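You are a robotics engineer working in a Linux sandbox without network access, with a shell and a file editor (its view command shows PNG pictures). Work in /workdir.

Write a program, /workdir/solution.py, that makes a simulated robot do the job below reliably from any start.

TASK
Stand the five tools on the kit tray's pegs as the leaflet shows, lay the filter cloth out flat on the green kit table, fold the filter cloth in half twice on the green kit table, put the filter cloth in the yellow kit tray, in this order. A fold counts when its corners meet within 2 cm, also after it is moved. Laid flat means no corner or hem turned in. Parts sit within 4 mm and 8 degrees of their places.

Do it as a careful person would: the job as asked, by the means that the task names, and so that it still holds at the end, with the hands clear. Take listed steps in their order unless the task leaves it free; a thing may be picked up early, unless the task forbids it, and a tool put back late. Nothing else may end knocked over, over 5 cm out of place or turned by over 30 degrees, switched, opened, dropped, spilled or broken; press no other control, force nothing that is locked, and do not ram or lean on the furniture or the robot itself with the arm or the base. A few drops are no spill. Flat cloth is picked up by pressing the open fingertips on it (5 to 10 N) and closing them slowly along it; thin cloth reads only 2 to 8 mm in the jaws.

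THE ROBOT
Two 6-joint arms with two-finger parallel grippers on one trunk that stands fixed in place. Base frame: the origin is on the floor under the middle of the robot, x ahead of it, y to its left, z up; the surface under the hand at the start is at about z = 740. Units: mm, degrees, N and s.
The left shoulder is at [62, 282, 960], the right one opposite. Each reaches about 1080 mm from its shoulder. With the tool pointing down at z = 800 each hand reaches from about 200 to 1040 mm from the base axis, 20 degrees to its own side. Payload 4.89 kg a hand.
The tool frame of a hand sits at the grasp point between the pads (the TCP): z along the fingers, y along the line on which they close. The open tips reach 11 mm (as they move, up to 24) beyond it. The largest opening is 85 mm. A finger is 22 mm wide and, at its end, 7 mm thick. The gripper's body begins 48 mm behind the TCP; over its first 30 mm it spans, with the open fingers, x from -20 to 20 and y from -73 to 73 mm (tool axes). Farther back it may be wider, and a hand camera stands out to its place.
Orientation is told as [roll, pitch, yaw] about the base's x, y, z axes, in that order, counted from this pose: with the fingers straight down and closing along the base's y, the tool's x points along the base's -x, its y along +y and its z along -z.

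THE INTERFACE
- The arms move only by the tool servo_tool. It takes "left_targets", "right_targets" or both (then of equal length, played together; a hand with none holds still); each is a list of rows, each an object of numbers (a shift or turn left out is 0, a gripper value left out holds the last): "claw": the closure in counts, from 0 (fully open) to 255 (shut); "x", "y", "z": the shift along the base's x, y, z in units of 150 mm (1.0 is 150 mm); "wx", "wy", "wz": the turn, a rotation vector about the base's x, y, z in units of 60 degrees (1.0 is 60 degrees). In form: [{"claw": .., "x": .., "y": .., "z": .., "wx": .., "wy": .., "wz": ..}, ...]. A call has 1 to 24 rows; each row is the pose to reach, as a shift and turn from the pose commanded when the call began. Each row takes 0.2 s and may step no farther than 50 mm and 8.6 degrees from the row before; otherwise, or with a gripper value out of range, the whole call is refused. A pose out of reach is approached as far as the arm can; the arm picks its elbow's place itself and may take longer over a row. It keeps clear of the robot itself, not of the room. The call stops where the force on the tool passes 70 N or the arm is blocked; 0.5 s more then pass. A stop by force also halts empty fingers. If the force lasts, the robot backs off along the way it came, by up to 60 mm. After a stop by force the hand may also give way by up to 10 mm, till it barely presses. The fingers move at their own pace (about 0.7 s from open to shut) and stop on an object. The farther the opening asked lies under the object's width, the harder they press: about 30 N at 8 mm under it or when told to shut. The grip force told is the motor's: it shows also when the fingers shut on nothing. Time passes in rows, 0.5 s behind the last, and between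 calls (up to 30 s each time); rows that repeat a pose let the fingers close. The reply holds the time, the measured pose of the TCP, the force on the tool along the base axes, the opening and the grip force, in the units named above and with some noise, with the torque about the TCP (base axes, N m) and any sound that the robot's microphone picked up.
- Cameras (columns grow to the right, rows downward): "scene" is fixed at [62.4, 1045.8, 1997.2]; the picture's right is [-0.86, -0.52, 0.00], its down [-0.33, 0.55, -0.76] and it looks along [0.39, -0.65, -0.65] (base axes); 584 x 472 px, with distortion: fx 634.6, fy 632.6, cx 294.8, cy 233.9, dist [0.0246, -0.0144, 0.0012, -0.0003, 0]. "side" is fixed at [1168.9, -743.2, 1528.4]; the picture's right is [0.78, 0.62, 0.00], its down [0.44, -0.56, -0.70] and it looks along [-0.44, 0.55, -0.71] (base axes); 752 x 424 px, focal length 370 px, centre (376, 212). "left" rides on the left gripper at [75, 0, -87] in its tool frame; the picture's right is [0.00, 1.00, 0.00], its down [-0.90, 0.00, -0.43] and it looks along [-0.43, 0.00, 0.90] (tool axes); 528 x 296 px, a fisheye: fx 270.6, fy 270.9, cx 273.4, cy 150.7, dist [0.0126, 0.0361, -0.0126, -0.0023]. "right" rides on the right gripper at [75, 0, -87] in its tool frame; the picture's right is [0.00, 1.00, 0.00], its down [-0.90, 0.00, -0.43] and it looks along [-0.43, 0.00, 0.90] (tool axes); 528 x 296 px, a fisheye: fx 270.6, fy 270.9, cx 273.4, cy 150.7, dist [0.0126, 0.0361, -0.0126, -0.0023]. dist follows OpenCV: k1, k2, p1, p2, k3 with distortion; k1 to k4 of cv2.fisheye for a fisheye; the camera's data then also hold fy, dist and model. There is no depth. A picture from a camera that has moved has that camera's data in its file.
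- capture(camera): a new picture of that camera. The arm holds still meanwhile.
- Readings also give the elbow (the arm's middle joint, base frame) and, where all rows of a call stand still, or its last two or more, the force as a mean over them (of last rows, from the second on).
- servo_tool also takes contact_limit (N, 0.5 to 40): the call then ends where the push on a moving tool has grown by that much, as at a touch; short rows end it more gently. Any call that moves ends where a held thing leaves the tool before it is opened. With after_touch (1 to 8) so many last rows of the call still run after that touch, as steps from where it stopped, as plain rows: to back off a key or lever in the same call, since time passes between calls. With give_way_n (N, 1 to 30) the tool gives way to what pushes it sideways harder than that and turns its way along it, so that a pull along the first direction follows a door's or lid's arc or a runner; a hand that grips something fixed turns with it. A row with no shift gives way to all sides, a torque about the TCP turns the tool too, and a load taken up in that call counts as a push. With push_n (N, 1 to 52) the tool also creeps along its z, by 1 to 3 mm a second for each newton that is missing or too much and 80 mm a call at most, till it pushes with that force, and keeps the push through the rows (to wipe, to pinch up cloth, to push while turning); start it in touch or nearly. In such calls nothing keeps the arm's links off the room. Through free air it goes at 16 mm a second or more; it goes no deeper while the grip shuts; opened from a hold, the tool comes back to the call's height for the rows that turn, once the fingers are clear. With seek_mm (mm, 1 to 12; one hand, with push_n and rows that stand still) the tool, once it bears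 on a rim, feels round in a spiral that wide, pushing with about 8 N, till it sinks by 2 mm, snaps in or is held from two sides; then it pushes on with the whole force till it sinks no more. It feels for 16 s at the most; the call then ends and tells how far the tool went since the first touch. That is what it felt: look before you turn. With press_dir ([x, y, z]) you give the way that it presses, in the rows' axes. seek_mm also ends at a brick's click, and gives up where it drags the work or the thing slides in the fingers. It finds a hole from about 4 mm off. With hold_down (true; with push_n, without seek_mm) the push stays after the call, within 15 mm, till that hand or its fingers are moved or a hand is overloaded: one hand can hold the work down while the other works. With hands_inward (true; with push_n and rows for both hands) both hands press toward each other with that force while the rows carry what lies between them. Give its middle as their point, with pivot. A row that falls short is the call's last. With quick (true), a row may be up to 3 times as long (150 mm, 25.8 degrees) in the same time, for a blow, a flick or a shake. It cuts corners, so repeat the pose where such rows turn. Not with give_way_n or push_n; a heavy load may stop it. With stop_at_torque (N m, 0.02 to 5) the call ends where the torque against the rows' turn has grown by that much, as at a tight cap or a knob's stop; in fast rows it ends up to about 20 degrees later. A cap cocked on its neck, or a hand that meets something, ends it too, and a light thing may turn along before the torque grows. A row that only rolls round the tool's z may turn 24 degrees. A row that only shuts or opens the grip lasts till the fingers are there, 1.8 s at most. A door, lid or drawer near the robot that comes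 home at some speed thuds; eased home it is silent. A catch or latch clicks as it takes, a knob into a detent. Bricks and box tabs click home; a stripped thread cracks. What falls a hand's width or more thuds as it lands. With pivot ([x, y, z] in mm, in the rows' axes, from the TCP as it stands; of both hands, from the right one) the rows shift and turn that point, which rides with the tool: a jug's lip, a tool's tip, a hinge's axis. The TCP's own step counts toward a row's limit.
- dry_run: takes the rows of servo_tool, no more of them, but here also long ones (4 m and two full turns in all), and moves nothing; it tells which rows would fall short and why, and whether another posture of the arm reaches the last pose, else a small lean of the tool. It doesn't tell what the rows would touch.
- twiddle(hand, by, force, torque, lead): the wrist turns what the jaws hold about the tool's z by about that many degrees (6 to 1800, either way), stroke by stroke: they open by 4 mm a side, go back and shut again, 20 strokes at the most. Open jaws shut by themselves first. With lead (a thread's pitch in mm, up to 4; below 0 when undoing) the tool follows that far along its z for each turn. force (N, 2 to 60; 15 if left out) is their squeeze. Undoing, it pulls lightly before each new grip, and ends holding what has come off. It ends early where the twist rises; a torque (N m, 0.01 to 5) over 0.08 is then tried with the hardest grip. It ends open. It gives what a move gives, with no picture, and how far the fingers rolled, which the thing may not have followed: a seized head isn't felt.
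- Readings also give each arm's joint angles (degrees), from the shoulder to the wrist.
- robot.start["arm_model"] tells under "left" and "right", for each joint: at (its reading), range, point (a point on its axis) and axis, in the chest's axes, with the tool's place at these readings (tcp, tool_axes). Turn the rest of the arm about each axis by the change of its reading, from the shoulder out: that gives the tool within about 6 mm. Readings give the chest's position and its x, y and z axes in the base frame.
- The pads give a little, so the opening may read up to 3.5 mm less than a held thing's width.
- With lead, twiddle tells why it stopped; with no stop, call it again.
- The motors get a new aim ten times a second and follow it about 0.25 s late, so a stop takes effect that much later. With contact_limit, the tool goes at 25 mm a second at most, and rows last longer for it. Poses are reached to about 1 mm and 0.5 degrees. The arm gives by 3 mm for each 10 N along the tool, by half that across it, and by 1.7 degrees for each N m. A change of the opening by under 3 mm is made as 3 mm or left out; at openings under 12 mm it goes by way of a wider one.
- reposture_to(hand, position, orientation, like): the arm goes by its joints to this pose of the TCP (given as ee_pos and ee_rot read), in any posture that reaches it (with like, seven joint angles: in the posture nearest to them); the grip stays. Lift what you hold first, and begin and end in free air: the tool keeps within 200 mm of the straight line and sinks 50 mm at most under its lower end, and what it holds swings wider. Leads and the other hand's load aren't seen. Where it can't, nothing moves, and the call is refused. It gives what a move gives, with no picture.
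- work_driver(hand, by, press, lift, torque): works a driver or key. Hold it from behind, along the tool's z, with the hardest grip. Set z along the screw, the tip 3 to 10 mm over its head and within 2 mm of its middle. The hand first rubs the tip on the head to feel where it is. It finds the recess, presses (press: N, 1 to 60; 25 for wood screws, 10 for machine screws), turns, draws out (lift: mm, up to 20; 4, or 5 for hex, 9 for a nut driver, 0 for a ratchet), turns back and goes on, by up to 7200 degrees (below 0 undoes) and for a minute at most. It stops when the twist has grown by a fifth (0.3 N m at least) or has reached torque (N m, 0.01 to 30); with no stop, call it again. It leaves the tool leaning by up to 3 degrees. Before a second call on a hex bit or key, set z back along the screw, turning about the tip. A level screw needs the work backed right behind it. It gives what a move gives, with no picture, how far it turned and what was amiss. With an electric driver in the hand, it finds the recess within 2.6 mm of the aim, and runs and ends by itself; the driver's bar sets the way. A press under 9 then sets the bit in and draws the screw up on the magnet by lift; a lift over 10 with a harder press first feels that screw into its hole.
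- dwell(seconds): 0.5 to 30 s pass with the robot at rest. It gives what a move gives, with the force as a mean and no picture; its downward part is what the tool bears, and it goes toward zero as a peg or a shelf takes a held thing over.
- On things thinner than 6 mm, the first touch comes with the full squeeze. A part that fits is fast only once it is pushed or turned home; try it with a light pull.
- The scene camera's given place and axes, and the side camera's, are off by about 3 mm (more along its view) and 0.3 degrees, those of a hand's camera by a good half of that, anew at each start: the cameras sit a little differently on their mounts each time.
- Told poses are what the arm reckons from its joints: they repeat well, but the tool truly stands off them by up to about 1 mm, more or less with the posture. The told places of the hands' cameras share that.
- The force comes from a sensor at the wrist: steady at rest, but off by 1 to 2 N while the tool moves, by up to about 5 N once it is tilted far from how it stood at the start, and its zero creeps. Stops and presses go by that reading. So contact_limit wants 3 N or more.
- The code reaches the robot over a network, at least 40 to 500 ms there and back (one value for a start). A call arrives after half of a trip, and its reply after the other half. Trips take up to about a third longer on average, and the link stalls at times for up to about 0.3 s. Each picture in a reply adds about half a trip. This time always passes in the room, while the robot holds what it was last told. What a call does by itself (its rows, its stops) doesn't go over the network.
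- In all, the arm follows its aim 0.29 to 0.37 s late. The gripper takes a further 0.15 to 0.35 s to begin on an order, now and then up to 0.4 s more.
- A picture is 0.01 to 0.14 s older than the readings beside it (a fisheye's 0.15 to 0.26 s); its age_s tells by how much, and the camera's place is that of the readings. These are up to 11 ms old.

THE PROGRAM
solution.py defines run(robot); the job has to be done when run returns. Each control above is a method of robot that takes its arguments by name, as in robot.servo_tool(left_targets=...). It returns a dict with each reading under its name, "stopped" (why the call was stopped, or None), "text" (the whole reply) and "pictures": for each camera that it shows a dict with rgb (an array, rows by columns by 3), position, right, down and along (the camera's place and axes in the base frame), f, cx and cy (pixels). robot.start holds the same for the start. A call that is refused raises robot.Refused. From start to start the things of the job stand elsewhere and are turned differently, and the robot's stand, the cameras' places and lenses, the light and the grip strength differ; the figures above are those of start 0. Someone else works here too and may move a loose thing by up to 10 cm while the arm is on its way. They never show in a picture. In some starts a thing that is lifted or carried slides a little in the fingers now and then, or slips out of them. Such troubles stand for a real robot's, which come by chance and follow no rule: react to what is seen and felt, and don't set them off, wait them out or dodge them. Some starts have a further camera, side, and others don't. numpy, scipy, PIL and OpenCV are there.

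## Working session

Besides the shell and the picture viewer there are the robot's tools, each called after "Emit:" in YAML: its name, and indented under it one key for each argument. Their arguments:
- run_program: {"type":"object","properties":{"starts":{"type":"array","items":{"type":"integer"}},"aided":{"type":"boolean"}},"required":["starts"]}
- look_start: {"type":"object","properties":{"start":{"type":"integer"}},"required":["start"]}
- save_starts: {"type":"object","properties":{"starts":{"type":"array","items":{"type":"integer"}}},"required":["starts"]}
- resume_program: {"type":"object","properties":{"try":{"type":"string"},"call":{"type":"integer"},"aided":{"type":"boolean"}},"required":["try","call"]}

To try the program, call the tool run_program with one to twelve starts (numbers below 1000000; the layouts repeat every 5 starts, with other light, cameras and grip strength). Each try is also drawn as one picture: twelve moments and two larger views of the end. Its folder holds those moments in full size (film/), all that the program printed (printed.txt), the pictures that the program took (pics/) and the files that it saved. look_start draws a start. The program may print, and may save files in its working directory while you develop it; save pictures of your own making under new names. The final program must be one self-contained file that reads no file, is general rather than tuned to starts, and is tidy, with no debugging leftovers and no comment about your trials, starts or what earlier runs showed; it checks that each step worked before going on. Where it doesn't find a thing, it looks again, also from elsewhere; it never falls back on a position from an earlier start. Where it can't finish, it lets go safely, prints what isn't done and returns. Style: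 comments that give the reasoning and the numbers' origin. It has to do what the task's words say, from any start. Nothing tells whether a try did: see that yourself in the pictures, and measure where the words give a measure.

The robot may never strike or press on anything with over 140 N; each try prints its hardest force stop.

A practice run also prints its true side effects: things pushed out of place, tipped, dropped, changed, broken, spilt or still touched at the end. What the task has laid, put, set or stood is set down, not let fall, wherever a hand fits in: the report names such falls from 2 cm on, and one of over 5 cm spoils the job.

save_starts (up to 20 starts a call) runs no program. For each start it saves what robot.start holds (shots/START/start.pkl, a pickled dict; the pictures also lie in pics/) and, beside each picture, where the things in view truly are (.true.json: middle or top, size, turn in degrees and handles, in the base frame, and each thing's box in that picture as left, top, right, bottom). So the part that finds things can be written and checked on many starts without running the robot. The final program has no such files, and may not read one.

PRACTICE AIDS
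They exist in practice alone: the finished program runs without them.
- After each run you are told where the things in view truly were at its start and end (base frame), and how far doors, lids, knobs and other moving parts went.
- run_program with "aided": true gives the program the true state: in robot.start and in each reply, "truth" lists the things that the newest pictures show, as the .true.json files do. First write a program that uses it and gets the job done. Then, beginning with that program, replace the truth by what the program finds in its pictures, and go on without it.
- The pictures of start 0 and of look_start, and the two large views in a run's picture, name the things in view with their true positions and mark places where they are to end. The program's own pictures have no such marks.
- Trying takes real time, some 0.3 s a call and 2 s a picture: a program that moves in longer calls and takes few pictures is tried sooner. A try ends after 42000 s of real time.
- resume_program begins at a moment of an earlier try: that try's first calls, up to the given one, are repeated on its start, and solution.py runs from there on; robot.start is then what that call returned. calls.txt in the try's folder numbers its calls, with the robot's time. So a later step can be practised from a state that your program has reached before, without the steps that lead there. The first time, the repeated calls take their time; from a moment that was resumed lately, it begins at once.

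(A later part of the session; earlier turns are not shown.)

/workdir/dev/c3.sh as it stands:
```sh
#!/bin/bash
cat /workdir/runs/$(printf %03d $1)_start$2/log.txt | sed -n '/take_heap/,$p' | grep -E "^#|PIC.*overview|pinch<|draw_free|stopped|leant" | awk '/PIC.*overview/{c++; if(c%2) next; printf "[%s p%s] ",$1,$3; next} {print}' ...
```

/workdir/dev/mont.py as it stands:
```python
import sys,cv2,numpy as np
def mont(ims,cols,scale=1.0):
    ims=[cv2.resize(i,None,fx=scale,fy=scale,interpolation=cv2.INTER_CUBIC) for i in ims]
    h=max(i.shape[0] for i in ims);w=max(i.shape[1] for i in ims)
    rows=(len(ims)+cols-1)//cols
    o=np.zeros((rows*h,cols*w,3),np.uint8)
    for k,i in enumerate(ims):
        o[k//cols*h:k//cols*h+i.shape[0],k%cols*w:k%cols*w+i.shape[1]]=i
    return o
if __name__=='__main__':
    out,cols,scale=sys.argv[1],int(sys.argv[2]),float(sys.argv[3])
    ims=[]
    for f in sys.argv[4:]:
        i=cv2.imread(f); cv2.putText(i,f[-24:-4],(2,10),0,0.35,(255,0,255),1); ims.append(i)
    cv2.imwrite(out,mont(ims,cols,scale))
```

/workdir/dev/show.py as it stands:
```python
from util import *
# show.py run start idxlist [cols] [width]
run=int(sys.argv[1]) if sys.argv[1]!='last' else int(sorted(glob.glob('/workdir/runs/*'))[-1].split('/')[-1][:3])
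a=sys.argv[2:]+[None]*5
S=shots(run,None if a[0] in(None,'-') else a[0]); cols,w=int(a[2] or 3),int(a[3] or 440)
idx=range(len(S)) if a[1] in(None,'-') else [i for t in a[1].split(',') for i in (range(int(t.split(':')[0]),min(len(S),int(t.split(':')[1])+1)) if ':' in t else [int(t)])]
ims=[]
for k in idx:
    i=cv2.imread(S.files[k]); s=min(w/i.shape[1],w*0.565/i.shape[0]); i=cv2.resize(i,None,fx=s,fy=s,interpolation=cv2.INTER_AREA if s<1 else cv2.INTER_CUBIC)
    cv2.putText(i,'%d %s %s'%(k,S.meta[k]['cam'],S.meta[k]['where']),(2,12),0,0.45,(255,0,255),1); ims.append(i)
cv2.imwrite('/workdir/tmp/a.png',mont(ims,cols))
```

View /workdir/tmp/a.png

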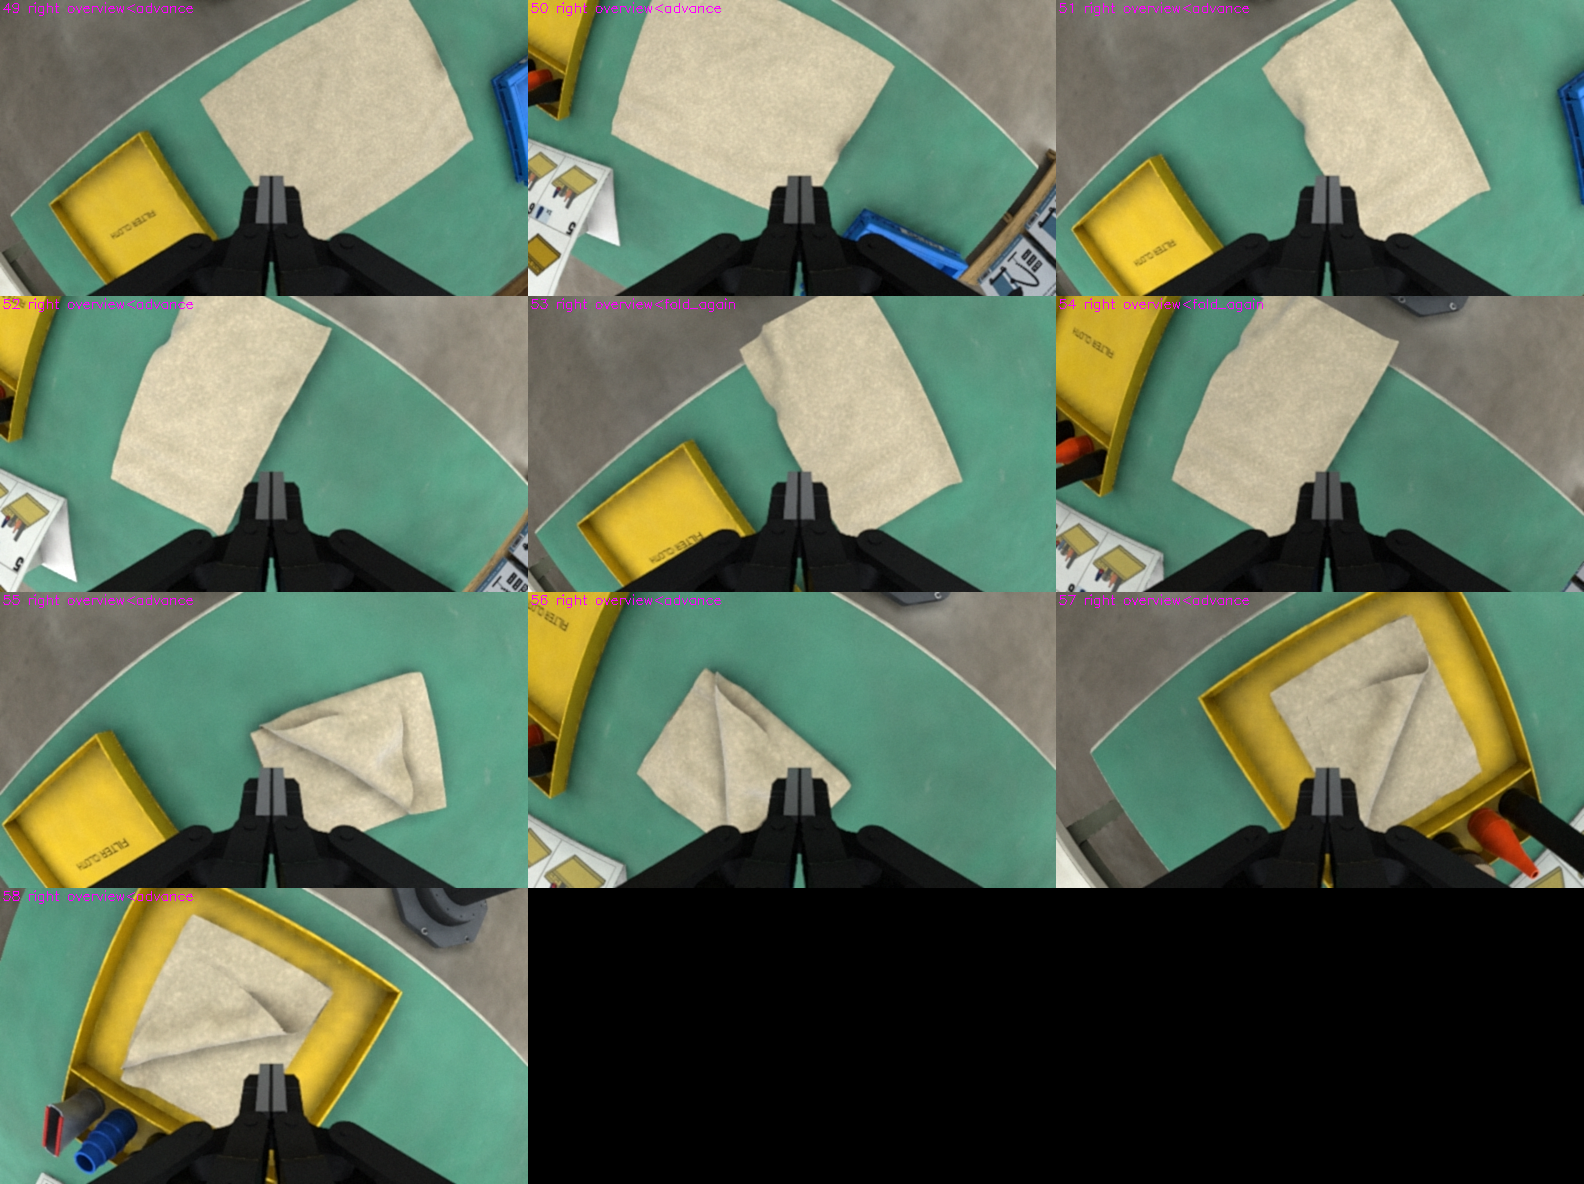

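```bash
cd /workdir; sed -n '/^223 /,/^246 /p' runs/053_start13/log.txt | cut -c1-260; echo; grep -h -E "take_edge|fold_again" runs/049_start9/log.txt runs/032_start*/log.txt runs/031_start*/log.txt | cut -c1-220
```

```text
223 PIC 52 right overview<advance
# folds 1 excess [1.7 2.1] fill 0.988 flaws [117, 73, 137, 64] [768.4 -25.6   2.3]
224 t586/1230 slide<fold_again L [695.5,35.7,33.3] [0,0,2] F[1,1,0] g30.4/0 R [842.0,-85.9,33.0] [0,0,92] F[0,0,0] g29.9/0
225 t590/1249 slide<fold_again L [654.8,-43.6,25.7] [0,0,0] F[0,2,5] g30.4/0 R [795.1,-170.9,26.2] [0,0,90] F[0,0,4] g29.9/0
226 t591/1255 rise<slide L [653.9,-42.9,77.7] [0,0,0] F[1,0,-1] g30.4/0 R [794.7,-170.9,78.5] [0,0,90] F[0,0,0] g29.9/0
227 t596/1258 park<overview L [580.8,459.8,250.4] [0,0,0] F[1,1,-1] g30.4/0
228 t600/1262 overview<fold_again R [714.8,-176.8,215.6] [0,14,-31] F[0,0,0] g0.0/33
229 PIC 53 right overview<fold_again
230 t603/1266 overview<fold_again R [714.7,-37.2,214.4] [0,14,30] F[0,0,0] g0.0/33
231 PIC 54 right overview<fold_again
# slid [0.7 1.3 0.5]
232 t609/1271 take_edge<fold_again L [523.5,-35.9,130.8] [0,-8,-90] F[0,1,-1] g66.5/0 R [523.7,-177.2,130.1] [0,-8,90] F[-1,0,0] g65.6/0
233 t611/1273 take_edge<fold_again L [550.2,-33.6,12.3] [60,-4,-97] F[1,0,-1] g66.5/0 R [550.0,-181.0,11.5] [-60,-4,97] F[0,-1,-1] g65.6/0
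234 t614/1275 take_edge<fold_again L [599.3,-34.5,10.8] [60,-4,-97] F[1,0,0] g66.5/0 R [599.9,-180.6,11.2] [-60,-4,97] F[-1,0,0] g65.6/0
235 t618/1292 take_edge<fold_again L [573.7,-32.9,15.0] [60,-4,-97] F[1,-1,1] g2.7/14 R [574.7,-180.8,15.4] [-60,-4,97] F[1,-1,0] g2.0/41
236 t622/1309 lead<fold_again L [724.4,-32.5,156.3] [0,-8,-90] F[0,1,-1] g2.7/14 R [725.1,-180.1,156.6] [0,-8,90] F[0,-1,0] g1.5/40
237 t624/1324 lead<fold_again L [840.3,-31.1,37.5] [0,-8,-90] F[1,1,0] g2.7/14 R [840.0,-178.8,37.5] [0,-8,90] F[0,0,1] g1.5/40
238 t626/1330 jaws<sweep_off L [840.1,-31.2,37.4] [0,-8,-90] F[0,1,0] g21.6/0 R [840.2,-179.1,37.1] [0,-8,90] F[0,-1,0] g21.6/0
239 t628/1337 sweep_off<fold_again L [881.5,-30.4,85.7] [2,-9,-90] F[1,1,0] g21.6/0 R [882.2,-178.9,85.3] [0,-8,90] F[0,0,0] g21.6/0
240 t632/1342 park<overview L [580.0,459.6,250.0] [0,0,0] F[0,0,-1] g21.6/0
241 t636/1346 overview<advance R [747.9,-154.7,150.4] [0,14,-30] F[-1,-1,0] g0.0/33
242 PIC 55 right overview<advance
243 t640/1350 overview<advance R [747.7,-55.1,150.4] [0,14,30] F[0,-1,1] g0.0/33
244 PIC 56 right overview<advance
# folds 2 excess [6.1 2.9] fill 0.982 flaws [105, 116, 100, 156] [810.6 -90.5  78.9]
245 t643/1355 slide<stow R [811.1,-90.4,26.7] [0,0,-11] F[0,0,1] g70.0/0
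246 t648/1375 slide<stow R [646.9,3.0,19.6] [0,0,0] F[1,-1,4] g70.7/2

79 t606/773 slide<fold_again L [827.1,43.0,34.3] [0,0,-89] F[-1,0,0] g30.4/0 R [700.9,-98.6,33.2] [0,0,1] F[0,0,0] g30.0/0
80 t611/869 slide<fold_again L [655.4,-42.7,25.3] [0,0,0] F[1,1,4] g30.4/0 R [796.5,-171.0,26.0] [0,0,90] F[0,0,4] g30.0/0
83 t620/903 overview<fold_again R [715.8,-176.6,214.8] [0,14,-30] F[0,0,0] g0.0/27
84 PIC 20 right overview<fold_again [[879,-190,3],[587,-184,-6],[581,-189,8],[874,-194,14]] 0.52 14.0
85 t622/912 overview<fold_again R [716.3,-36.9,214.9] [0,14,30] F[0,-1,0] g0.0/27
86 PIC 21 right overview<fold_again [[879,-190,3],[587,-184,-6],[581,-189,8],[874,-194,14]] 0.52 14.0
87 t626/928 take_edge<fold_again L [524.2,-31.9,130.3] [0,-8,-90] F[0,0,0] g66.5/0 R [524.1,-177.5,129.3] [0,-8,90] F[0,0,0] g66.5/0
88 t630/937 take_edge<fold_again L [549.5,-31.1,10.9] [60,-4,-97] F[0,2,-1] g66.5/0 R [550.3,-179.5,11.6] [-60,-4,97] F[2,1,1] g66.5/0
89 t631/942 take_edge<fold_again L [599.7,-31.7,10.9] [60,-4,-97] F[0,2,-1] g66.5/0 R [600.4,-180.0,10.6] [-60,-4,97] F[1,1,0] g66.5/0
90 t635/991 take_edge<fold_again L [573.4,-30.8,15.6] [60,-4,-97] F[1,2,1] g3.0/10 R [574.6,-180.2,16.3] [-60,-4,97] F[2,0,4] g3.0/8
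91 t638/1047 lead<fold_again L [728.3,-32.6,158.6] [0,-8,-90] F[0,0,0] g2.7/10 R [729.1,-182.0,158.4] [0,-8,90] F[0,0,0] g2.7/7
92 t641/1084 lead<fold_again L [845.5,-33.9,36.1] [0,-8,-90] F[-1,0,0] g2.7/10 R [847.0,-183.5,38.1] [0,-8,90] F[0,0,3] g3.4/8
94 t644/1119 sweep_off<fold_again L [885.8,-32.7,85.3] [3,-10,-91] F[-1,1,-1] g22.0/0 R [888.6,-183.8,84.0] [0,-8,90] F[0,0,-1] g21.7/0
103 t664/1243 take_edge<stow R [523.8,-107.8,129.8] [0,0,-90] F[0,0,0] g66.1/0
104 t666/1251 take_edge<stow R [550.8,-108.4,11.8] [60,0,-90] F[1,1,1] g66.1/0
105 t668/1258 take_edge<stow R [601.0,-107.9,11.6] [60,0,-90] F[1,1,1] g66.1/0
106 t672/1310 take_edge<stow R [575.2,-108.1,16.2] [60,0,-90] F[2,1,3] g4.9/7
10 t463/67 overview<fold_again L [579.6,459.7,249.8] [0,0,0] F[0,-1,0] g0.0/16 R [715.8,-177.5,215.8] [0,14,-30] F[0,0,0] g0.0/16
11 PIC 3 right overview<fold_again [[578,-192,-6],[873,-199,1],[877,-193,1],[580,-187,-7]] 0.52 14.0
12 t465/72 overview<fold_again R [715.1,-37.3,215.7] [0,14,30] F[0,0,0] g0.0/16
13 PIC 4 right overview<fold_again [[578,-192,-6],[873,-199,1],[877,-193,1],[580,-187,-7]] 0.52 14.0
14 t469/79 take_edge<w L [522.1,-32.1,129.7] [0,-8,-90] F[0,0,0] g66.4/0 R [521.8,-174.7,130.8] [0,-8,90] F[0,0,0] g65.7/0
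15 t471/82 take_edge<w L [548.3,-29.2,10.8] [60,-4,-97] F[-2,-1,1] g66.4/0 R [548.8,-177.5,12.3] [-60,-4,97] F[1,-1,0] g65.7/0
16 t473/84 take_edge<w L [598.5,-29.4,10.9] [60,-4,-97] F[-3,-1,1] g66.4/0 R [598.6,-177.9,11.7] [-60,-4,97] F[1,-1,0] g65.7/0
17 t478/105 take_edge<w L [573.0,-28.1,12.9] [61,-4,-97] F[-1,-2,5] g3.2/19 R [573.6,-178.5,15.7] [-61,-4,97] F[3,-1,8] g2.8/20
35 t508/205 take_edge<w R [522.0,-115.4,130.2] [0,0,-90] F[0,0,0] g65.9/0
36 t511/208 take_edge<w R [548.1,-115.3,11.3] [60,0,-90] F[1,-1,0] g65.9/0
37 t512/209 take_edge<w R [598.1,-115.1,11.2] [60,0,-90] F[1,-1,0] g65.9/0
38 t516/224 take_edge<w R [572.7,-115.0,14.9] [60,0,-90] F[2,-1,7] g5.2/20
10 t462/104 overview<fold_again R [706.4,-172.2,215.2] [0,14,-30] F[0,0,0] g0.0/16 hardest press of base, trunk or arm so far: 62 N
11 PIC 3 right overview<fold_again [[578,-188,-23],[862,-210,1],[865,-206,1],[580,-183,-24]] 0.49 15.0
12 t466/114 overview<fold_again R [707.4,-38.4,215.5] [0,14,30] F[0,0,0] g0.0/16 hardest press of base, trunk or arm so far: 62 N
13 PIC 4 right overview<fold_again [[578,-188,-23],[862,-210,1],[865,-206,1],[580,-183,-24]] 0.49 15.0
14 t471/129 take_edge<w L [522.7,-30.7,128.9] [0,-8,-90] F[0,0,-1] g85.3/0 R [521.8,-175.7,130.5] [0,-8,90] F[0,0,0] g85.3/0 hardest press of base, trunk or arm so far: 62 N
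15 t474/138 take_edge<w L [554.3,-30.1,4.7] [60,-4,-97] F[-2,-2,1] g85.3/0 R [554.2,-177.8,6.3] [-60,-4,97] F[0,-1,0] g85.3/0 hardest press of base, trunk or arm so far: 62 N
16 t476/149 take_edge<w L [609.0,-29.7,43.3] [60,-4,-97] F[-2,-1,1] g85.3/0 R [608.8,-177.2,44.6] [-60,-4,97] F[1,-1,0] g85.3/0 hardest press of base, trunk or arm so far: 62 N
17 t480/181 take_edge<w L [577.0,-28.3,15.1] [60,-4,-97] F[-1,-1,8] g2.8/20 R [576.7,-179.3,16.2] [-60,-4,97] F[2,-2,5] g2.8/20 hardest press of base, trunk or arm so far: 62 N
```

```bash
cd /workdir; cat runs/053_start13/calls.txt | sed -n '225,250p' | cut -c1-200; cat dev/exp.py; cat dev/dbg.py; cat dev/mk.sh dev/whole.sh
```

```text
225 589.9 s servo_tool
226 591.4 s servo_tool
227 595.7 s servo_tool
228 600.0 s servo_tool
229 600.5 s capture
230 603.4 s servo_tool
231 603.8 s capture
232 608.7 s servo_tool
233 611.4 s servo_tool
234 613.9 s servo_tool
235 618.5 s servo_tool
236 621.8 s servo_tool
237 624.5 s servo_tool
238 626.2 s servo_tool
239 628.2 s servo_tool
240 632.2 s servo_tool
241 636.5 s servo_tool
242 636.9 s capture
243 639.7 s servo_tool
244 640.2 s capture
245 643.3 s servo_tool
246 648.3 s servo_tool
247 649.7 s servo_tool
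248 653.2 s servo_tool
249 656.1 s servo_tool
250 657.7 s servo_tool

def rep(c=None):
    c=c or ('side' if 'side' in SPY.start['pictures'] or HASSIDE else 'scene')
    C=cloth(c)
    if C is not None:
        t=[t for t in SPY.truth if t['name']=='filter cloth'][0]
        _print(SPY.n,(C-[0,0,740]).astype(int).tolist(),'spread',int(max(dist(a,b) for a in C for b in C)),t['lies_open'],t['top_z']-740,'gaps',SPY.last['left_finger_gap'],SPY.last['right_finger_gap'])
    return C
HASSIDE=False
def watch(cls,*names,cam=None):
    for n in names:
        def w(self,*a,_f=getattr(cls,n),**k):
            try: return _f(self,*a,**k)
            finally: _print(_f.__name__,end=' '); rep(cam)
        setattr(cls,n,w)
def quick(robot,tray,mount,bin,near,folds):
    rig,b=setup(robot,tray,mount,False); b.bin.place=np.array(bin,float); b.front=599.
    b.top=(GRID[...,0]>603)&(GRID[...,1]>-736)&(GRID[...,1]<536)
    for t in b.tools: t.place=np.r_[b.peg(t),ToolWork(b).wanted_yaw(t)]
    c=ClothWork(b); c.near=np.array(near,float); c.in_bin=False; c.folds=folds; return c
def snap(rig,side=False):
    for h in HANDS: rig.picture(h)
    if side: rep()
def base42(robot,near=(750,-36),folds=0):
    c=quick(robot,(805,-424,0),[1.278,1.222,0.779,0.156,-0.056,-0.017],(959,379,0),near,folds)
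    c.cramped=False; c.bin_home=np.array([1068.4,120.1,-13.8]); return c
def closeup(c,p,yaws=(0,90,-90),hand=None,h=35):
    p=np.array(p[:2],float); hand=hand or ('left' if p[1]>-40 else 'right')
    for yaw in yaws:
        pos=above(p+35*heading(yaw),h+15); c.bench.travel_alone(hand,pos,within_reach(hand,pos,facing(yaw))); c.rig.picture(hand)

import time, pickle
T0=time.time()
class Spy:
    def __init__(s,r): s.r=r; s.start=r.start; s.Refused=r.Refused; s.log=open('log.txt','w',buffering=1); s.last=r.start; s.meta=[]; s.rig=None; s.n=0
    def where(s):
        import sys
        f=sys._getframe(2); n=[]
        while f and f.f_code.co_name!='run':
            if f.f_code.co_name not in('play','follow','move','shift','picture','<listcomp>','travel','travel_alone'): n.append(f.f_code.co_name)
            if isinstance(f.f_locals.get('self'),Rig): s.rig=f.f_locals['self']
            f=f.f_back
        return '<'.join(n[:2])
    def servo_tool(s,**k):
        if time.time()-T0>LIMIT: raise SystemError('dev time limit')
        r=s.last=s.r.servo_tool(**k); s.n+=1
        t=' '.join('%s %s %s F%s g%.1f/%.0f'%(h[0].upper(),np.round(np.subtract(r[h+'_ee_pos'],[0,0,740]),1).tolist(),np.round(r[h+'_ee_rot']).astype(int).tolist(),np.round(r[h+'_contact_force']).astype(int).tolist(),r[h+'_finger_gap'],r[h+'_grasp_force']) for h in HANDS if h+'_targets' in k).replace(', ',',')
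        extra=[l.replace('the force on the tool changed by as much as was asked','TOUCH').split('; the commanded')[0][:150] for l in r['text'].split('\n') if not l.startswith(('left_','right_','chest','time_s','left joints','right joints'))]
        print(s.n,'t%.0f/%d'%(r['time_s'],time.time()-T0),s.where(),t,*extra,file=s.log)
        return r
    def capture(s,camera):
        r=s.r.capture(camera=camera); s.n+=1; w=s.where()
        tr=r.get('truth'); tr=tr['things'] if isinstance(tr,dict) else tr
        s.truth=tr; c=[t for t in tr or [] if t['name']=='filter cloth']
        s.meta.append(dict(n=s.n,cam=camera,where=w,gap=s.last.get(camera+'_finger_gap'),truth=tr,state={k:v for k,v in s.last.items() if k.endswith(('ee_pos','ee_rot','gap','time_s'))},mount=s.rig.mount_error.get(camera) if s.rig else None))
        pickle.dump(s.meta,open('meta.pkl','wb'))
        print(s.n,'PIC',len(s.meta)-1,camera,w,*([str((np.array(c[0]['own_corners'])-[0,0,740]).astype(int).tolist()).replace(' ',''),c[0]['lies_open'],c[0]['top_z']-740] if c and SHOWCLOTH else []),file=s.log)
        return r
    def __getattr__(s,n): return getattr(s.r,n)
SHOWCLOTH=True
LIMIT=1200
_print=print
SPY=None
def print(*a,**k):
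    if 'file' in k or SPY is None: return _print(*a,**k)
    _print('#',*a,file=SPY.log)
    if len(a)==1 and ':' in str(a[0]):
        SEEN[a[0]]+=1
        if SEEN[a[0]]>=REPEAT: raise SystemError('repeated '+a[0])
SEEN=collections.Counter(); REPEAT=3
def setup(robot,tray,mount,survey=True):
    rig=Rig(spy(robot)); bench=Bench(rig); bench.tray.place=np.array(tray,float); bench.gauged=True
    rig.mount_error['right']=np.array(mount,float)
    if survey: bench.survey()
    return rig,bench
def spy(robot):
    global SPY,T0; T0=time.time()
    np.set_printoptions(precision=1,suppress=True,linewidth=200)
    SPY=Spy(robot); return SPY
def cloth(c='side'):
    SPY.capture(camera=c)
    for t in SPY.truth or []:
        if t['name']=='filter cloth': return np.array(t['own_corners'])
#!/bin/bash
# usage: dev/mk.sh < main   -> solution.py = src + dbg + main
cd /workdir; cat src/*.py dev/dbg.py dev/exp.py - > solution.py; python3 -m py_compile solution.py; date
#!/bin/bash
/workdir/dev/mk.sh <<E
LIMIT=${1:-3600}; REPEAT=${2:-4}
_run=run
def run(robot):
    _run(spy(robot))
E
```

```bash
cd /workdir; W=170 sh dev/c3.sh 53 22 | grep -v -E "^[0-9]+ t" | head -120
```

```text
# heap bare 0.0
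# pull [-1.5 -1.3 -4. ] [ 953.7  223.9 1002.9]
# snag [863.6 145.7] [846.  136.  972.9]
# filter cloth: the cloth has slipped from the fingers
# heap bare 0.0
# pull [-0.7 -0.1  0.2] [ 813.6  149.5 1086. ]
# bin [990.4 159.7  26.6] [-31.4 219.3 -26.6]
# bin [959. 382.   0.] [ 0. -3.  0.]
[162 p43] # folds 0 excess [ -77.4 -166.3] fill 0.984 flaws [3532, 222, 975, 696] [756.  -60.9  84.4]
  plan (1812, [688, 34], [679, -191], -1, 180, None)
[179 p47] # folds 0 excess [ -27.9 -196.1] fill 1.038 flaws [1696, 1050, 993, 706] [680.9  -1.2  78.6]
  plan (1682, [721, 182], [640, -181], 0, 0, None)
# filter cloth: the cloth has slipped from the fingers
[198 p51] # folds 0 excess [ -63.9 -169.5] fill 1.060 flaws [1999, 945, 1484, 1997] [744.8 -58.5  79.7]
  plan (1988, [670, 132], [649, -157], 0, 180, None)
[215 p55] # folds 0 excess [ -22.7 -139.6] fill 0.944 flaws [1336, 1749, 4970, 5608] [722.2 -12.6  88.8]
  plan (1913, [826, 58], [614, -172], 0, 0, None)
[231 p59] # folds 0 excess [-12.5 -47.5] fill 0.941 flaws [519, 828, 4056, 1121] [722.1 -35.4  94.6]
# draw in [63.5  0. ] {'left': ([786., 104.]), 'right': ([ 782., -154.])}
[239 p61] # folds 0 excess [-13.2 -19. ] fill 0.967 flaws [76, 1824, 4311, 901] [770.2 -37.2 100.1]
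# draw in [33.  0.] {'left': ([846., 104.]), 'right': ([ 854., -152.])}
[247 p63] # folds 0 excess [-15.  -16.8] fill 0.966 flaws [71, 1779, 4273, 1091] [801.9 -36.7 100.5]
# wipe [ 696.7 -227.5] -156 24 3.700028284109425
# wipe [907.1 154.1] 55 20 1.1312827565856751
[257 p65] # folds 0 excess [-5.4 -6.8] fill 0.973 flaws [75, 62, 3458, 1191] [823.6 -19.2  99.9]
# wipe [ 992.1 -132.8] -23 31 14.2047035163888
[264 p67] # folds 0 excess [-4.7 -4.8] fill 0.997 flaws [75, 76, 652, 1521] [825.8 -19.8  99.6]
  plan (617, [656, 131], [724, -215], -1, 180, 352.0)
[280 p71] # folds 0 excess [-2.2 -1.8] fill 0.993 flaws [93, 70, 164, 1952] [753.5 -31.8  91.5]
# draw in [20.  0.] {'left': ([838., 110.]), 'right': ([ 868., -176.])}
[288 p73] # folds 0 excess [ 1.4 -2. ] fill 0.996 flaws [75, 54, 193, 1811] [757.3 -29.6  89.4]
# draw in [65.  0.] {'left': ([850., 110.]), 'right': ([ 868., -178.])}
[296 p75] # folds 0 excess [1.3 0.1] fill 0.994 flaws [64, 75, 168, 1888] [804.1 -22.9  84.5]
# wipe [ 931.8 -219.5] -56 6 16.38185340766045
# wipe [966.9 138.9] 24 29 2.706573817664934
[306 p77] # folds 0 excess [ 2.3 -0.9] fill 0.994 flaws [64, 92, 93, 1729] [828.9  -2.5  81.7]
  plan (671, [946, -204], [661, -155], 1, 0, 293.0)
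[322 p81] # folds 0 excess [-38.9   1. ] fill 0.989 flaws [72, 532, 480, 1716] [793.9 -25.    0.7]
# wipe [635.4 119.9] 106 8 7.116410724429028
# wipe [ 639.3 -174. ] -110 6 0.58508442405454
[332 p83] # folds 0 excess [-32.9   0.8] fill 0.985 flaws [73, 646, 515, 1764] [790.5 -24.6   0.7]
# wipe [ 952.  -169.4] -55 28 16.143269872430775
# wipe [614.5 -26.9] -176 31 3.1259922060450522
[342 p85] # folds 0 excess [3.4 0.4] fill 0.991 flaws [85, 1707, 89, 76] [799.  -45.1 177.8]
  plan (940, [631, 107], [616, -185], -1, 180, 293.0)
[358 p89] # folds 0 excess [-39.9   1.5] fill 0.989 flaws [76, 554, 396, 1612] [794.4 -23.3   0.5]
# wipe [637.  122.5] 109 9 6.9951204421744855
# wipe [ 639.6 -171.9] -114 7 0.3701488864186246
[368 p91] # folds 0 excess [-32.4   1.9] fill 0.989 flaws [73, 672, 524, 1748] [791.3 -23.6   0.5]
# wipe [ 952.4 -169.6] -54 28 16.218279292728482
# wipe [615.3 -25.1] -171 26 2.8718727131522614
[378 p93] # folds 0 excess [0.2 2. ] fill 0.990 flaws [82, 1774, 82, 59] [795.5 -44.  178.3]
  plan (1199, [631, 107], [975, 96], 1, 0, 352.0)
[394 p97] # folds 0 excess [-58. -37.] fill 0.980 flaws [35, 110, 1698, 82] [731. -36.  90.]
# draw in [65.  0.] {'left': ([826.,  76.]), 'right': ([ 810., -142.])}
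[402 p99] # folds 0 excess [-37.8   2. ] fill 0.984 flaws [25, 1574, 95, 82] [761.1 -38.8 181.1]
# draw in [53.  0.] {'left': ([884.,  76.]), 'right': ([ 874., -144.])}
[410 p101] # folds 0 excess [5.9 2.3] fill 0.984 flaws [79, 150, 69, 1434] [782.  -41.    2.4]
# wipe [596.9  98.9] 155 11 4.68959513101245
# wipe [ 967.  -180.9] -43 25 7.17236495288714
[420 p103] # folds 0 excess [3.2 3. ] fill 0.994 flaws [95, 62, 85, 1249] [813.  -68.2   2.2]
  plan (1033, [635, 72], [986, 87], 1, 0, 352.0)
[436 p107] # folds 0 excess [  3.8 -12.2] fill 0.937 flaws [1213, 58, 71, 1591] [731.9 -17.6  96.1]
# draw in [24.5  0. ] {'left': ([808., 130.]), 'right': ([ 852., -148.])}
[444 p109] # folds 0 excess [ 3.7 -6.7] fill 0.963 flaws [324, 41, 88, 1590] [742.1 -13.3  92.5]
# draw in [65.  0.] {'left': ([830., 130.]), 'right': ([ 858., -150.])}
[452 p111] # folds 0 excess [3.9 2. ] fill 0.991 flaws [134, 71, 103, 1654] [781.7  -3.3  86.9]
# wipe [938.8 166.2] 37 27 2.081435002414216
[459 p113] # folds 0 excess [3.9 1. ] fill 0.991 flaws [103, 53, 90, 1522] [795.2   7.9  86. ]
  plan (1677, [661, 197], [644, -160], -1, 180, 352.0)
[475 p117] # folds 0 excess [  0.6 -12.7] fill 0.931 flaws [1023, 44, 96, 1646] [729.4 -19.4  94.1]
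# draw in [34.  0.] {'left': ([810., 124.]), 'right': ([ 844., -152.])}
[483 p119] # folds 0 excess [  6. -17.] fill 0.981 flaws [50, 26, 94, 1770] [743. -14.  90.]
# draw in [65.  0.] {'left': ([826., 128.]), 'right': ([ 848., -158.])}
[491 p121] # folds 0 excess [5.6 3.4] fill 0.991 flaws [90, 91, 106, 1670] [781.8  -7.6  86.1]
# wipe [941.9 160.6] 38 27 2.0062991165242994
[498 p123] # folds 0 excess [5.7 1.7] fill 0.992 flaws [105, 77, 121, 1747] [798.7   7.8  85.1]
  plan (1699, [929, -184], [642, -158], 1, 0, 293.0)
[514 p127] # folds 0 excess [-29.7   1.1] fill 1.001 flaws [154, 65, 141, 1676] [785.9 -24.    0. ]
# wipe [949.  122.9] 38 5 6.043425845138527
# wipe [ 947.1 -171. ] -50 28 16.43589863423275
[524 p129] # folds 0 excess [0.2 4. ] fill 0.992 flaws [125, 1614, 151, 51] [798.3 -47.4 178.4]
  plan (1928, [631, 104], [615, -188], -1, 180, 293.0)
[540 p133] # folds 0 excess [-32.3   3. ] fill 0.994 flaws [164, 1682, 101, 88] [788.4 -26.5 179.2]
# wipe [ 624.8 -174.3] -123 6 0.00023506516466511587
# wipe [ 946.2 -176.6] -50 27 16.427643247933954
[550 p135] # folds 0 excess [-26.1   3.7] fill 0.996 flaws [83, 1695, 102, 83] [790.2 -32.  178.7]
# wipe [968.9  81. ] -5 8 28.186926299876674
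# wipe [617.   89.2] -177 13 3.4776611251411276
[560 p137] # folds 0 excess [-28.1   3.9] fill 0.998 flaws [99, 1667, 150, 79] [791.  -31.4 178.4]
# wipe [967.  -36.3] 0 14 25.272057973787
# wipe [615.1 -26.5] 176 14 3.3753714818006446
[570 p139] # folds 0 excess [-20.1   3.5] fill 0.995 flaws [76, 1633, 175, 105] [799.3 -33.  178.3]
  plan (2142, [969, 108], [952, -178], 1, 0, 293.0)
# filter cloth: the pinch has missed the cloth
[587 p147] # folds 0 excess [-22.5   3.5] fill 0.988 flaws [92, 2575, 103, 103] [797.8 -31.1 177.6]
  plan (2332, [969, 108], [622, -167], 0, 0, None)
[602 p151] # folds 0 excess [   7.6 -124.3] fill 0.946 flaws [6434, 7826, 556, 1096] [803.5 -36.6  85.8]
  plan (2862, [885, 186], [859, -240], 0, 0, None)
[617 p155] # folds 0 excess [  25.9 -144.3] fill 0.960 flaws [5447, 8334, 607, 1092] [840.5 -40.8  90.6]
  plan (2915, [704, -47], [897, -249], -1, 180, 293.0)
[634 p159] # folds 0 excess [-20.1  -2. ] fill 0.955 flaws [1038, 682, 196, 214] [758.  -29.9 174.4]
# draw in [34.5  0. ] {'left': ([902.,  68.]), 'right': ([ 872., -152.])}
[642 p161] # folds 0 excess [-1.1  1.7] fill 0.976 flaws [419, 875, 108, 111] [774.5 -33.3 175.8]
# draw in [20.  0.] {'left': ([928.,  66.]), 'right': ([ 898., -152.])}
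[650 p163] # folds 0 excess [0.3 1.9] fill 0.994 flaws [128, 856, 126, 69] [784.7 -36.  176.5]
# wipe [ 951.4 -194.1] -44 18 7.129369377862824
[657 p165] # folds 0 excess [0.  1.6] fill 0.994 flaws [165, 732, 117, 95] [784.3 -35.6 176.4]
# wipe [ 599.3 -171.4] -159 8 1.7584838412172232
# offs [[0.2, 0.8, -7.9], [-0.5, 1.9, 0.0], [0.0, 0.0, 0.0], [0.0, -1.0, 0.0], [-0.2, -1.8, 3.8]] [(0.83), (0.87), (0.94), (0.8), (0.72)]
# bin [959. 382.   0.] [  31.4 -222.3   26.6]
# bin [990.4 159.7  26.6] [0. 0. 0.]
# not done: the filter cloth is not seen folded in the tray
```

```bash
cd /workdir/dev; python3 show.py 53 22 64:67,76,77,84,85,140:145,164 3 528; cat zoom.py; cat util.py
```

```text
from util import *
# zoom.py run idx:x0,y0,x1,y1 ...
S=shots(int(sys.argv[1])); ims=[]
for a in sys.argv[2:]:
    k,b=a.split(':'); x0,y0,x1,y1=map(int,b.split(',')); i=cv2.imread(S.files[int(k)])[y0:y1,x0:x1]; s=min(600/i.shape[1],450/i.shape[0])
    i=cv2.resize(i,None,fx=s,fy=s,interpolation=cv2.INTER_CUBIC); o=np.zeros((450,600,3),np.uint8); o[:i.shape[0],:i.shape[1]]=i[:450,:600]; ims.append(o)
cv2.imwrite('/workdir/tmp/a.png',mont(ims,2))
import sys,glob,json,os,cv2,numpy as np
sys.path.insert(0,'/workdir/dev')
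from mont import mont
def lib():
    g={}
    exec(compile(''.join(open(f).read() for f in sorted(glob.glob('/workdir/src/*.py'))),'lib','exec'),g); return g
globals().update({k:v for k,v in lib().items() if k[0]!='_'})
def rundir(n): return glob.glob('/workdir/runs/%03d_*'%n)[0]
def load(f,gap=85.2):
    d=json.load(open(f[:-4]+'.json')); d['rgb']=cv2.imread(f)[...,::-1]
    try: return Picture(d,gap if ('left' in f or 'right' in f) else None)
    except TypeError: return Picture(d)
def pic(run,n,gap=85.2): return load(glob.glob(rundir(run)+'/pics/%03d_*.png'%n)[0],gap)
import pickle
def rdir(run,start=None): return sorted(glob.glob('/workdir/runs/%03d_start%s'%(run,'*' if start is None else start)))[0]
class shots:
    def __init__(s,run,start=None):
        d=rdir(run,start); s.meta=pickle.load(open(d+'/meta.pkl','rb'))
        s.files=sorted(glob.glob(d+'/pics/*.png'),key=lambda f:int(os.path.basename(f).split('_')[0]))[-len(s.meta):]
    def __len__(s): return len(s.meta)
    def __getitem__(s,i):
        m=s.meta[i]; f=s.files[i]; d=json.load(open(f[:-4]+'.json')); d['rgb']=cv2.imread(f)[...,::-1]
        p=Picture(d,m['gap'] if m['gap'] is not None else 85,m['mount'] if m['mount'] is not None else np.zeros(6)); p.meta=m; return p
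PAL=np.array([[255,0,255],[0,140,0],[255,0,0],[0,100,255],[0,255,255],[0,0,0],[128,128,128],[200,230,255]],np.uint8)
def bgr(p): return p.rgb[...,::-1].copy()
def draw(p,solid,im=None,s=1):
    im=cv2.resize(bgr(p),None,fx=s,fy=s,interpolation=cv2.INTER_CUBIC) if im is None else im
    for r in p.project(solid): cv2.polylines(im,[np.round((r+0.5)*s-0.5).astype(np.int32)],True,(0,255,255))
    return im
np.set_printoptions(precision=1,suppress=True,linewidth=200)
```

View /workdir/tmp/a.png

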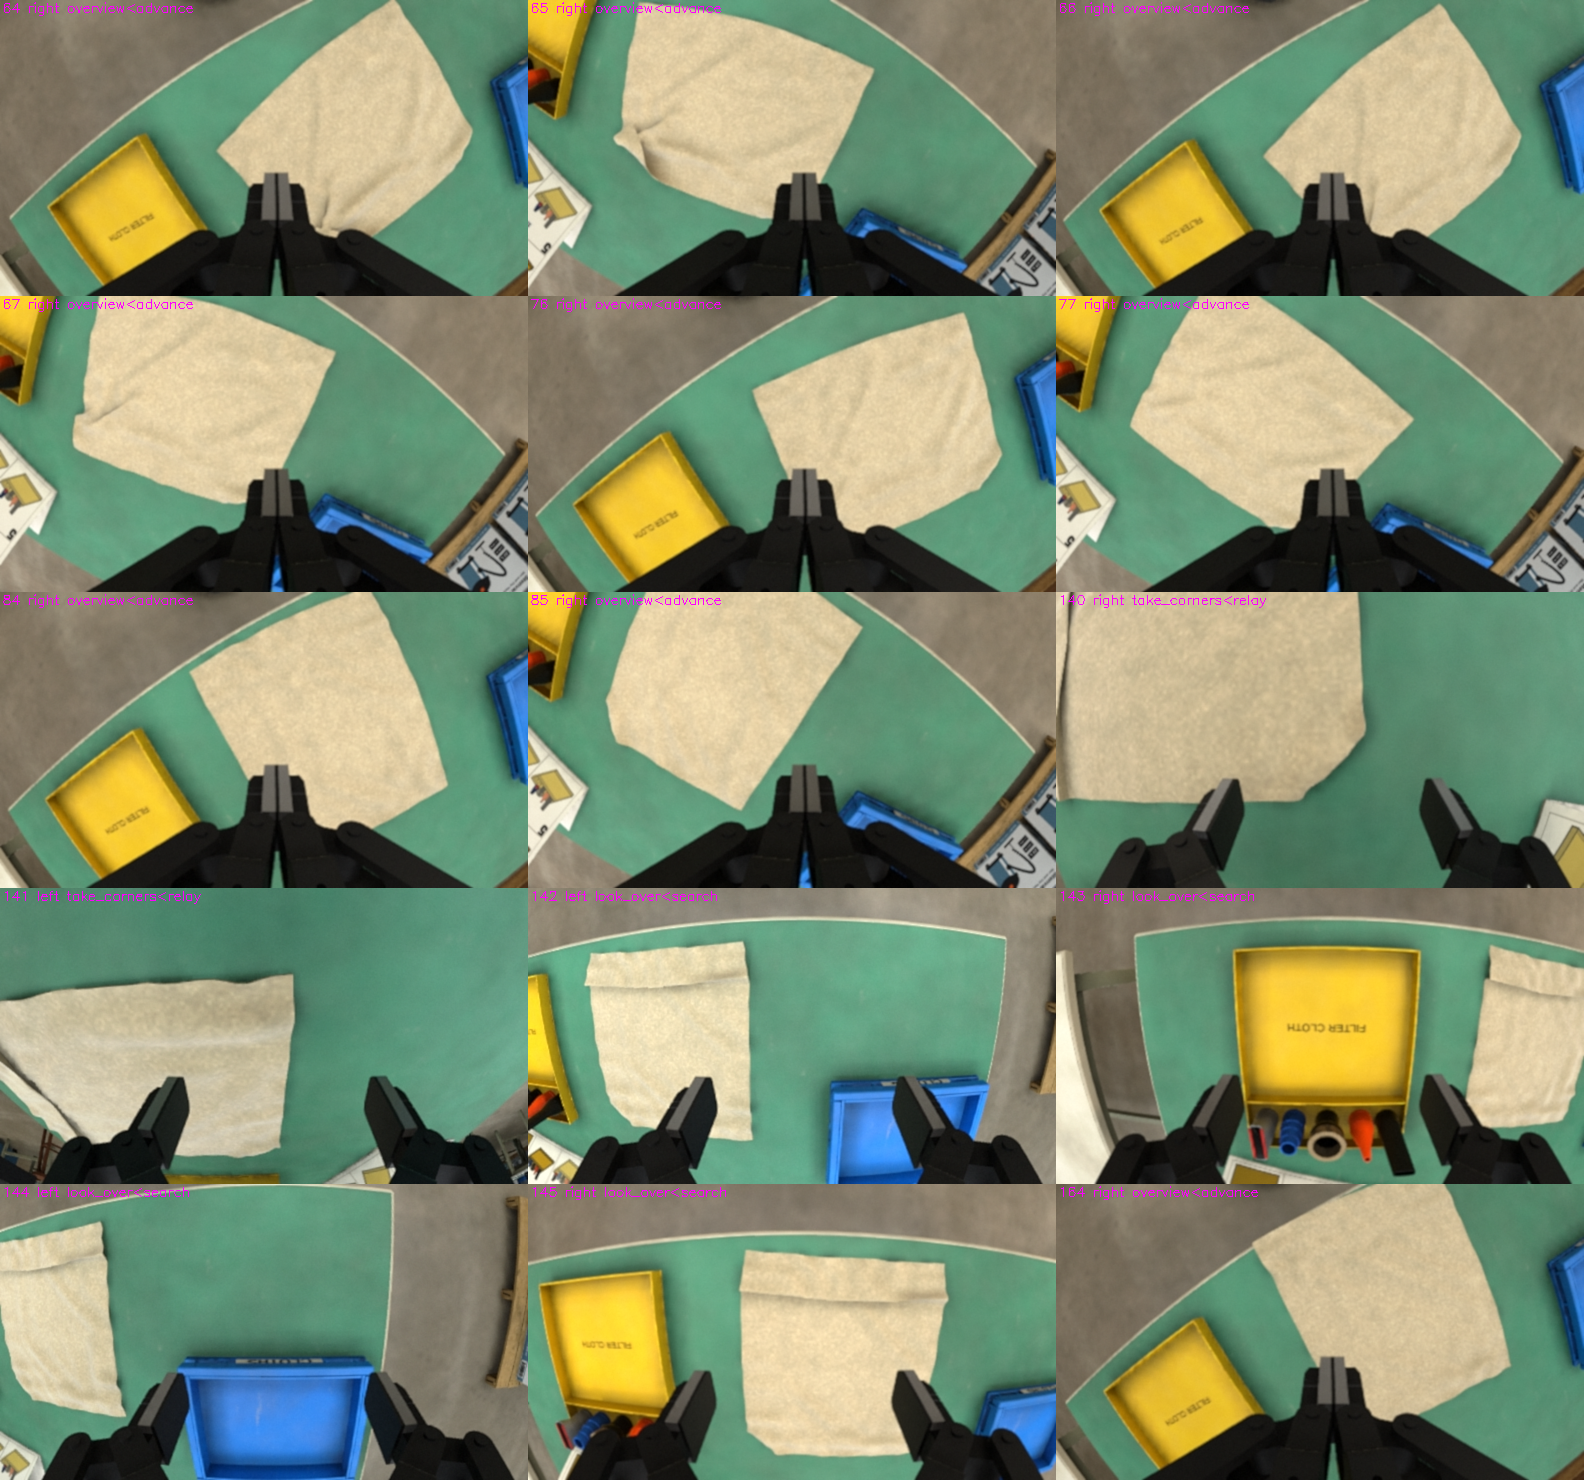

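```bash
cd /workdir; sed -n '/^264 /,/^545 /p' runs/053_start22/log.txt | grep -E "lead<settle|^[0-9]+ t[0-9/]+ unpinch|folds 0|pinch<take" | sed 's/ F\[[^]]*\]//g' | grep -v -E "pinch<.* g(39|40)\." | cut -c1-170
```

```text
# folds 0 excess [-4.7 -4.8] fill 0.997 flaws [75, 76, 652, 1521] [825.8 -19.8  99.6]
269 t610/1540 pinch<take_corners L [707.8,120.1,25.5] [0,0,-83] g2.3/37 R [767.4,-188.4,26.0] [0,0,-76] g2.6/9
273 t620/1582 lead<settle L [711.7,131.0,28.1] [0,0,-95] g2.0/37 R [711.2,-182.6,28.1] [0,0,-87] g2.6/10
274 t624/1595 unpinch<settle L [649.7,133.2,23.3] [0,0,-94] g43.9/1 R [649.1,-183.7,23.4] [0,0,-87] g44.6/1
# folds 0 excess [-2.2 -1.8] fill 0.993 flaws [93, 70, 164, 1952] [753.5 -31.8  91.5]
# folds 0 excess [ 1.4 -2. ] fill 0.996 flaws [75, 54, 193, 1811] [757.3 -29.6  89.4]
# folds 0 excess [1.3 0.1] fill 0.994 flaws [64, 75, 168, 1888] [804.1 -22.9  84.5]
# folds 0 excess [ 2.3 -0.9] fill 0.994 flaws [64, 92, 93, 1729] [828.9  -2.5  81.7]
311 t708/1743 pinch<take_corners L [686.7,-108.2,25.4] [0,0,-9] g2.3/37 R [939.2,-151.8,26.0] [0,-1,-10] g2.3/37
315 t722/1804 lead<settle L [710.7,102.5,28.7] [0,0,-89] g2.3/37 R [711.1,-154.0,28.3] [0,0,-90] g2.3/37
316 t725/1820 unpinch<settle L [648.7,101.5,24.6] [0,0,-90] g44.6/1 R [648.8,-153.5,24.6] [0,0,-90] g44.9/1
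# folds 0 excess [-38.9   1. ] fill 0.989 flaws [72, 532, 480, 1716] [793.9 -25.    0.7]
# folds 0 excess [-32.9   0.8] fill 0.985 flaws [73, 646, 515, 1764] [790.5 -24.6   0.7]
# folds 0 excess [3.4 0.4] fill 0.991 flaws [85, 1707, 89, 76] [799.  -45.1 177.8]
347 t803/1936 pinch<take_corners L [683.0,86.1,25.6] [0,0,-93] g2.3/37 R [665.4,-171.9,26.1] [0,0,-91] g2.6/13
351 t814/1972 lead<settle L [709.7,103.4,29.4] [0,0,-89] g2.3/37 R [709.5,-155.8,28.7] [0,0,-87] g2.3/13
352 t821/1997 unpinch<settle L [647.2,103.0,24.4] [0,0,-89] g43.9/1 R [648.4,-156.5,24.7] [0,0,-87] g44.6/1
# folds 0 excess [-39.9   1.5] fill 0.989 flaws [76, 554, 396, 1612] [794.4 -23.3   0.5]
# folds 0 excess [-32.4   1.9] fill 0.989 flaws [73, 672, 524, 1748] [791.3 -23.6   0.5]
# folds 0 excess [0.2 2. ] fill 0.990 flaws [82, 1774, 82, 59] [795.5 -44.  178.3]
383 t903/2109 pinch<take_corners L [930.7,92.5,27.4] [0,-28,-91] g2.0/37 R [921.4,-161.3,27.8] [0,16,-91] g3.3/35
387 t913/2144 lead<settle L [778.3,107.6,31.1] [0,-28,-89] g2.0/37 R [779.2,-154.7,30.6] [0,16,-90] g3.3/35
388 t921/2172 unpinch<settle L [841.0,107.8,25.4] [0,-28,-89] g43.9/0 R [840.6,-154.7,25.7] [0,16,-90] g44.6/0
# folds 0 excess [-58. -37.] fill 0.980 flaws [35, 110, 1698, 82] [731. -36.  90.]
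# folds 0 excess [-37.8   2. ] fill 0.984 flaws [25, 1574, 95, 82] [761.1 -38.8 181.1]
# folds 0 excess [5.9 2.3] fill 0.984 flaws [79, 150, 69, 1434] [782.  -41.    2.4]
# folds 0 excess [3.2 3. ] fill 0.994 flaws [95, 62, 85, 1249] [813.  -68.2   2.2]
425 t1004/2305 pinch<take_corners L [968.3,41.7,26.4] [0,-16,1] g4.0/11 R [655.0,25.8,26.0] [0,0,3] g2.6/6
429 t1016/2355 lead<settle L [709.1,127.1,30.3] [0,-16,88] g2.6/6 R [708.9,-185.7,29.5] [0,0,90] g2.6/6
430 t1019/2368 unpinch<settle L [647.0,128.0,25.6] [0,-16,88] g44.6/0 R [647.1,-185.5,24.1] [0,0,90] g43.9/1
# folds 0 excess [  3.8 -12.2] fill 0.937 flaws [1213, 58, 71, 1591] [731.9 -17.6  96.1]
# folds 0 excess [ 3.7 -6.7] fill 0.963 flaws [324, 41, 88, 1590] [742.1 -13.3  92.5]
# folds 0 excess [3.9 2. ] fill 0.991 flaws [134, 71, 103, 1654] [781.7  -3.3  86.9]
# folds 0 excess [3.9 1. ] fill 0.991 flaws [103, 53, 90, 1522] [795.2   7.9  86. ]
464 t1095/2474 pinch<take_corners L [712.0,176.3,25.3] [0,0,-92] g2.3/37 R [692.8,-145.6,26.1] [0,0,-91] g2.3/16
468 t1105/2512 lead<settle L [710.7,135.8,31.3] [0,0,-88] g2.3/36 R [710.0,-187.0,29.4] [0,0,-87] g2.6/16
469 t1110/2538 unpinch<settle L [648.1,135.6,23.8] [0,0,-88] g44.9/0 R [648.3,-187.4,24.5] [0,0,-87] g44.6/1
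# folds 0 excess [  0.6 -12.7] fill 0.931 flaws [1023, 44, 96, 1646] [729.4 -19.4  94.1]
# folds 0 excess [  6. -17.] fill 0.981 flaws [50, 26, 94, 1770] [743. -14.  90.]
# folds 0 excess [5.6 3.4] fill 0.991 flaws [90, 91, 106, 1670] [781.8  -7.6  86.1]
# folds 0 excess [5.7 1.7] fill 0.992 flaws [105, 77, 121, 1747] [798.7   7.8  85.1]
503 t1184/2664 pinch<take_corners L [664.6,-110.8,25.5] [0,0,-4] g2.3/15 R [919.1,-133.7,26.0] [0,0,-7] g2.3/13
507 t1197/2720 lead<settle L [710.0,102.1,29.0] [0,0,-88] g2.3/14 R [710.1,-153.3,29.0] [0,0,-92] g2.3/14
508 t1200/2738 unpinch<settle L [648.1,101.2,24.5] [0,0,-88] g43.9/1 R [648.5,-152.6,24.6] [0,0,-92] g44.6/0
# folds 0 excess [-29.7   1.1] fill 1.001 flaws [154, 65, 141, 1676] [785.9 -24.    0. ]
# folds 0 excess [0.2 4. ] fill 0.992 flaws [125, 1614, 151, 51] [798.3 -47.4 178.4]
529 t1248/2820 pinch<take_corners L [681.0,82.7,25.5] [0,0,-94] g2.3/16 R [666.5,-176.0,25.7] [0,0,-93] g2.6/14
533 t1258/2869 lead<settle L [708.5,103.8,29.0] [0,0,-90] g2.3/16 R [708.4,-155.4,29.5] [0,0,-90] g2.3/14
534 t1262/2884 unpinch<settle L [647.1,103.5,24.2] [1,0,-90] g43.9/1 R [646.6,-155.3,25.0] [0,0,-90] g43.6/1
# folds 0 excess [-32.3   3. ] fill 0.994 flaws [164, 1682, 101, 88] [788.4 -26.5 179.2]
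```

```bash
cd /workdir/dev; python3 show.py 53 22 80,81,82,88,126,127,132,133,134,96,106,116 3 528
```

```text
(no output)
```

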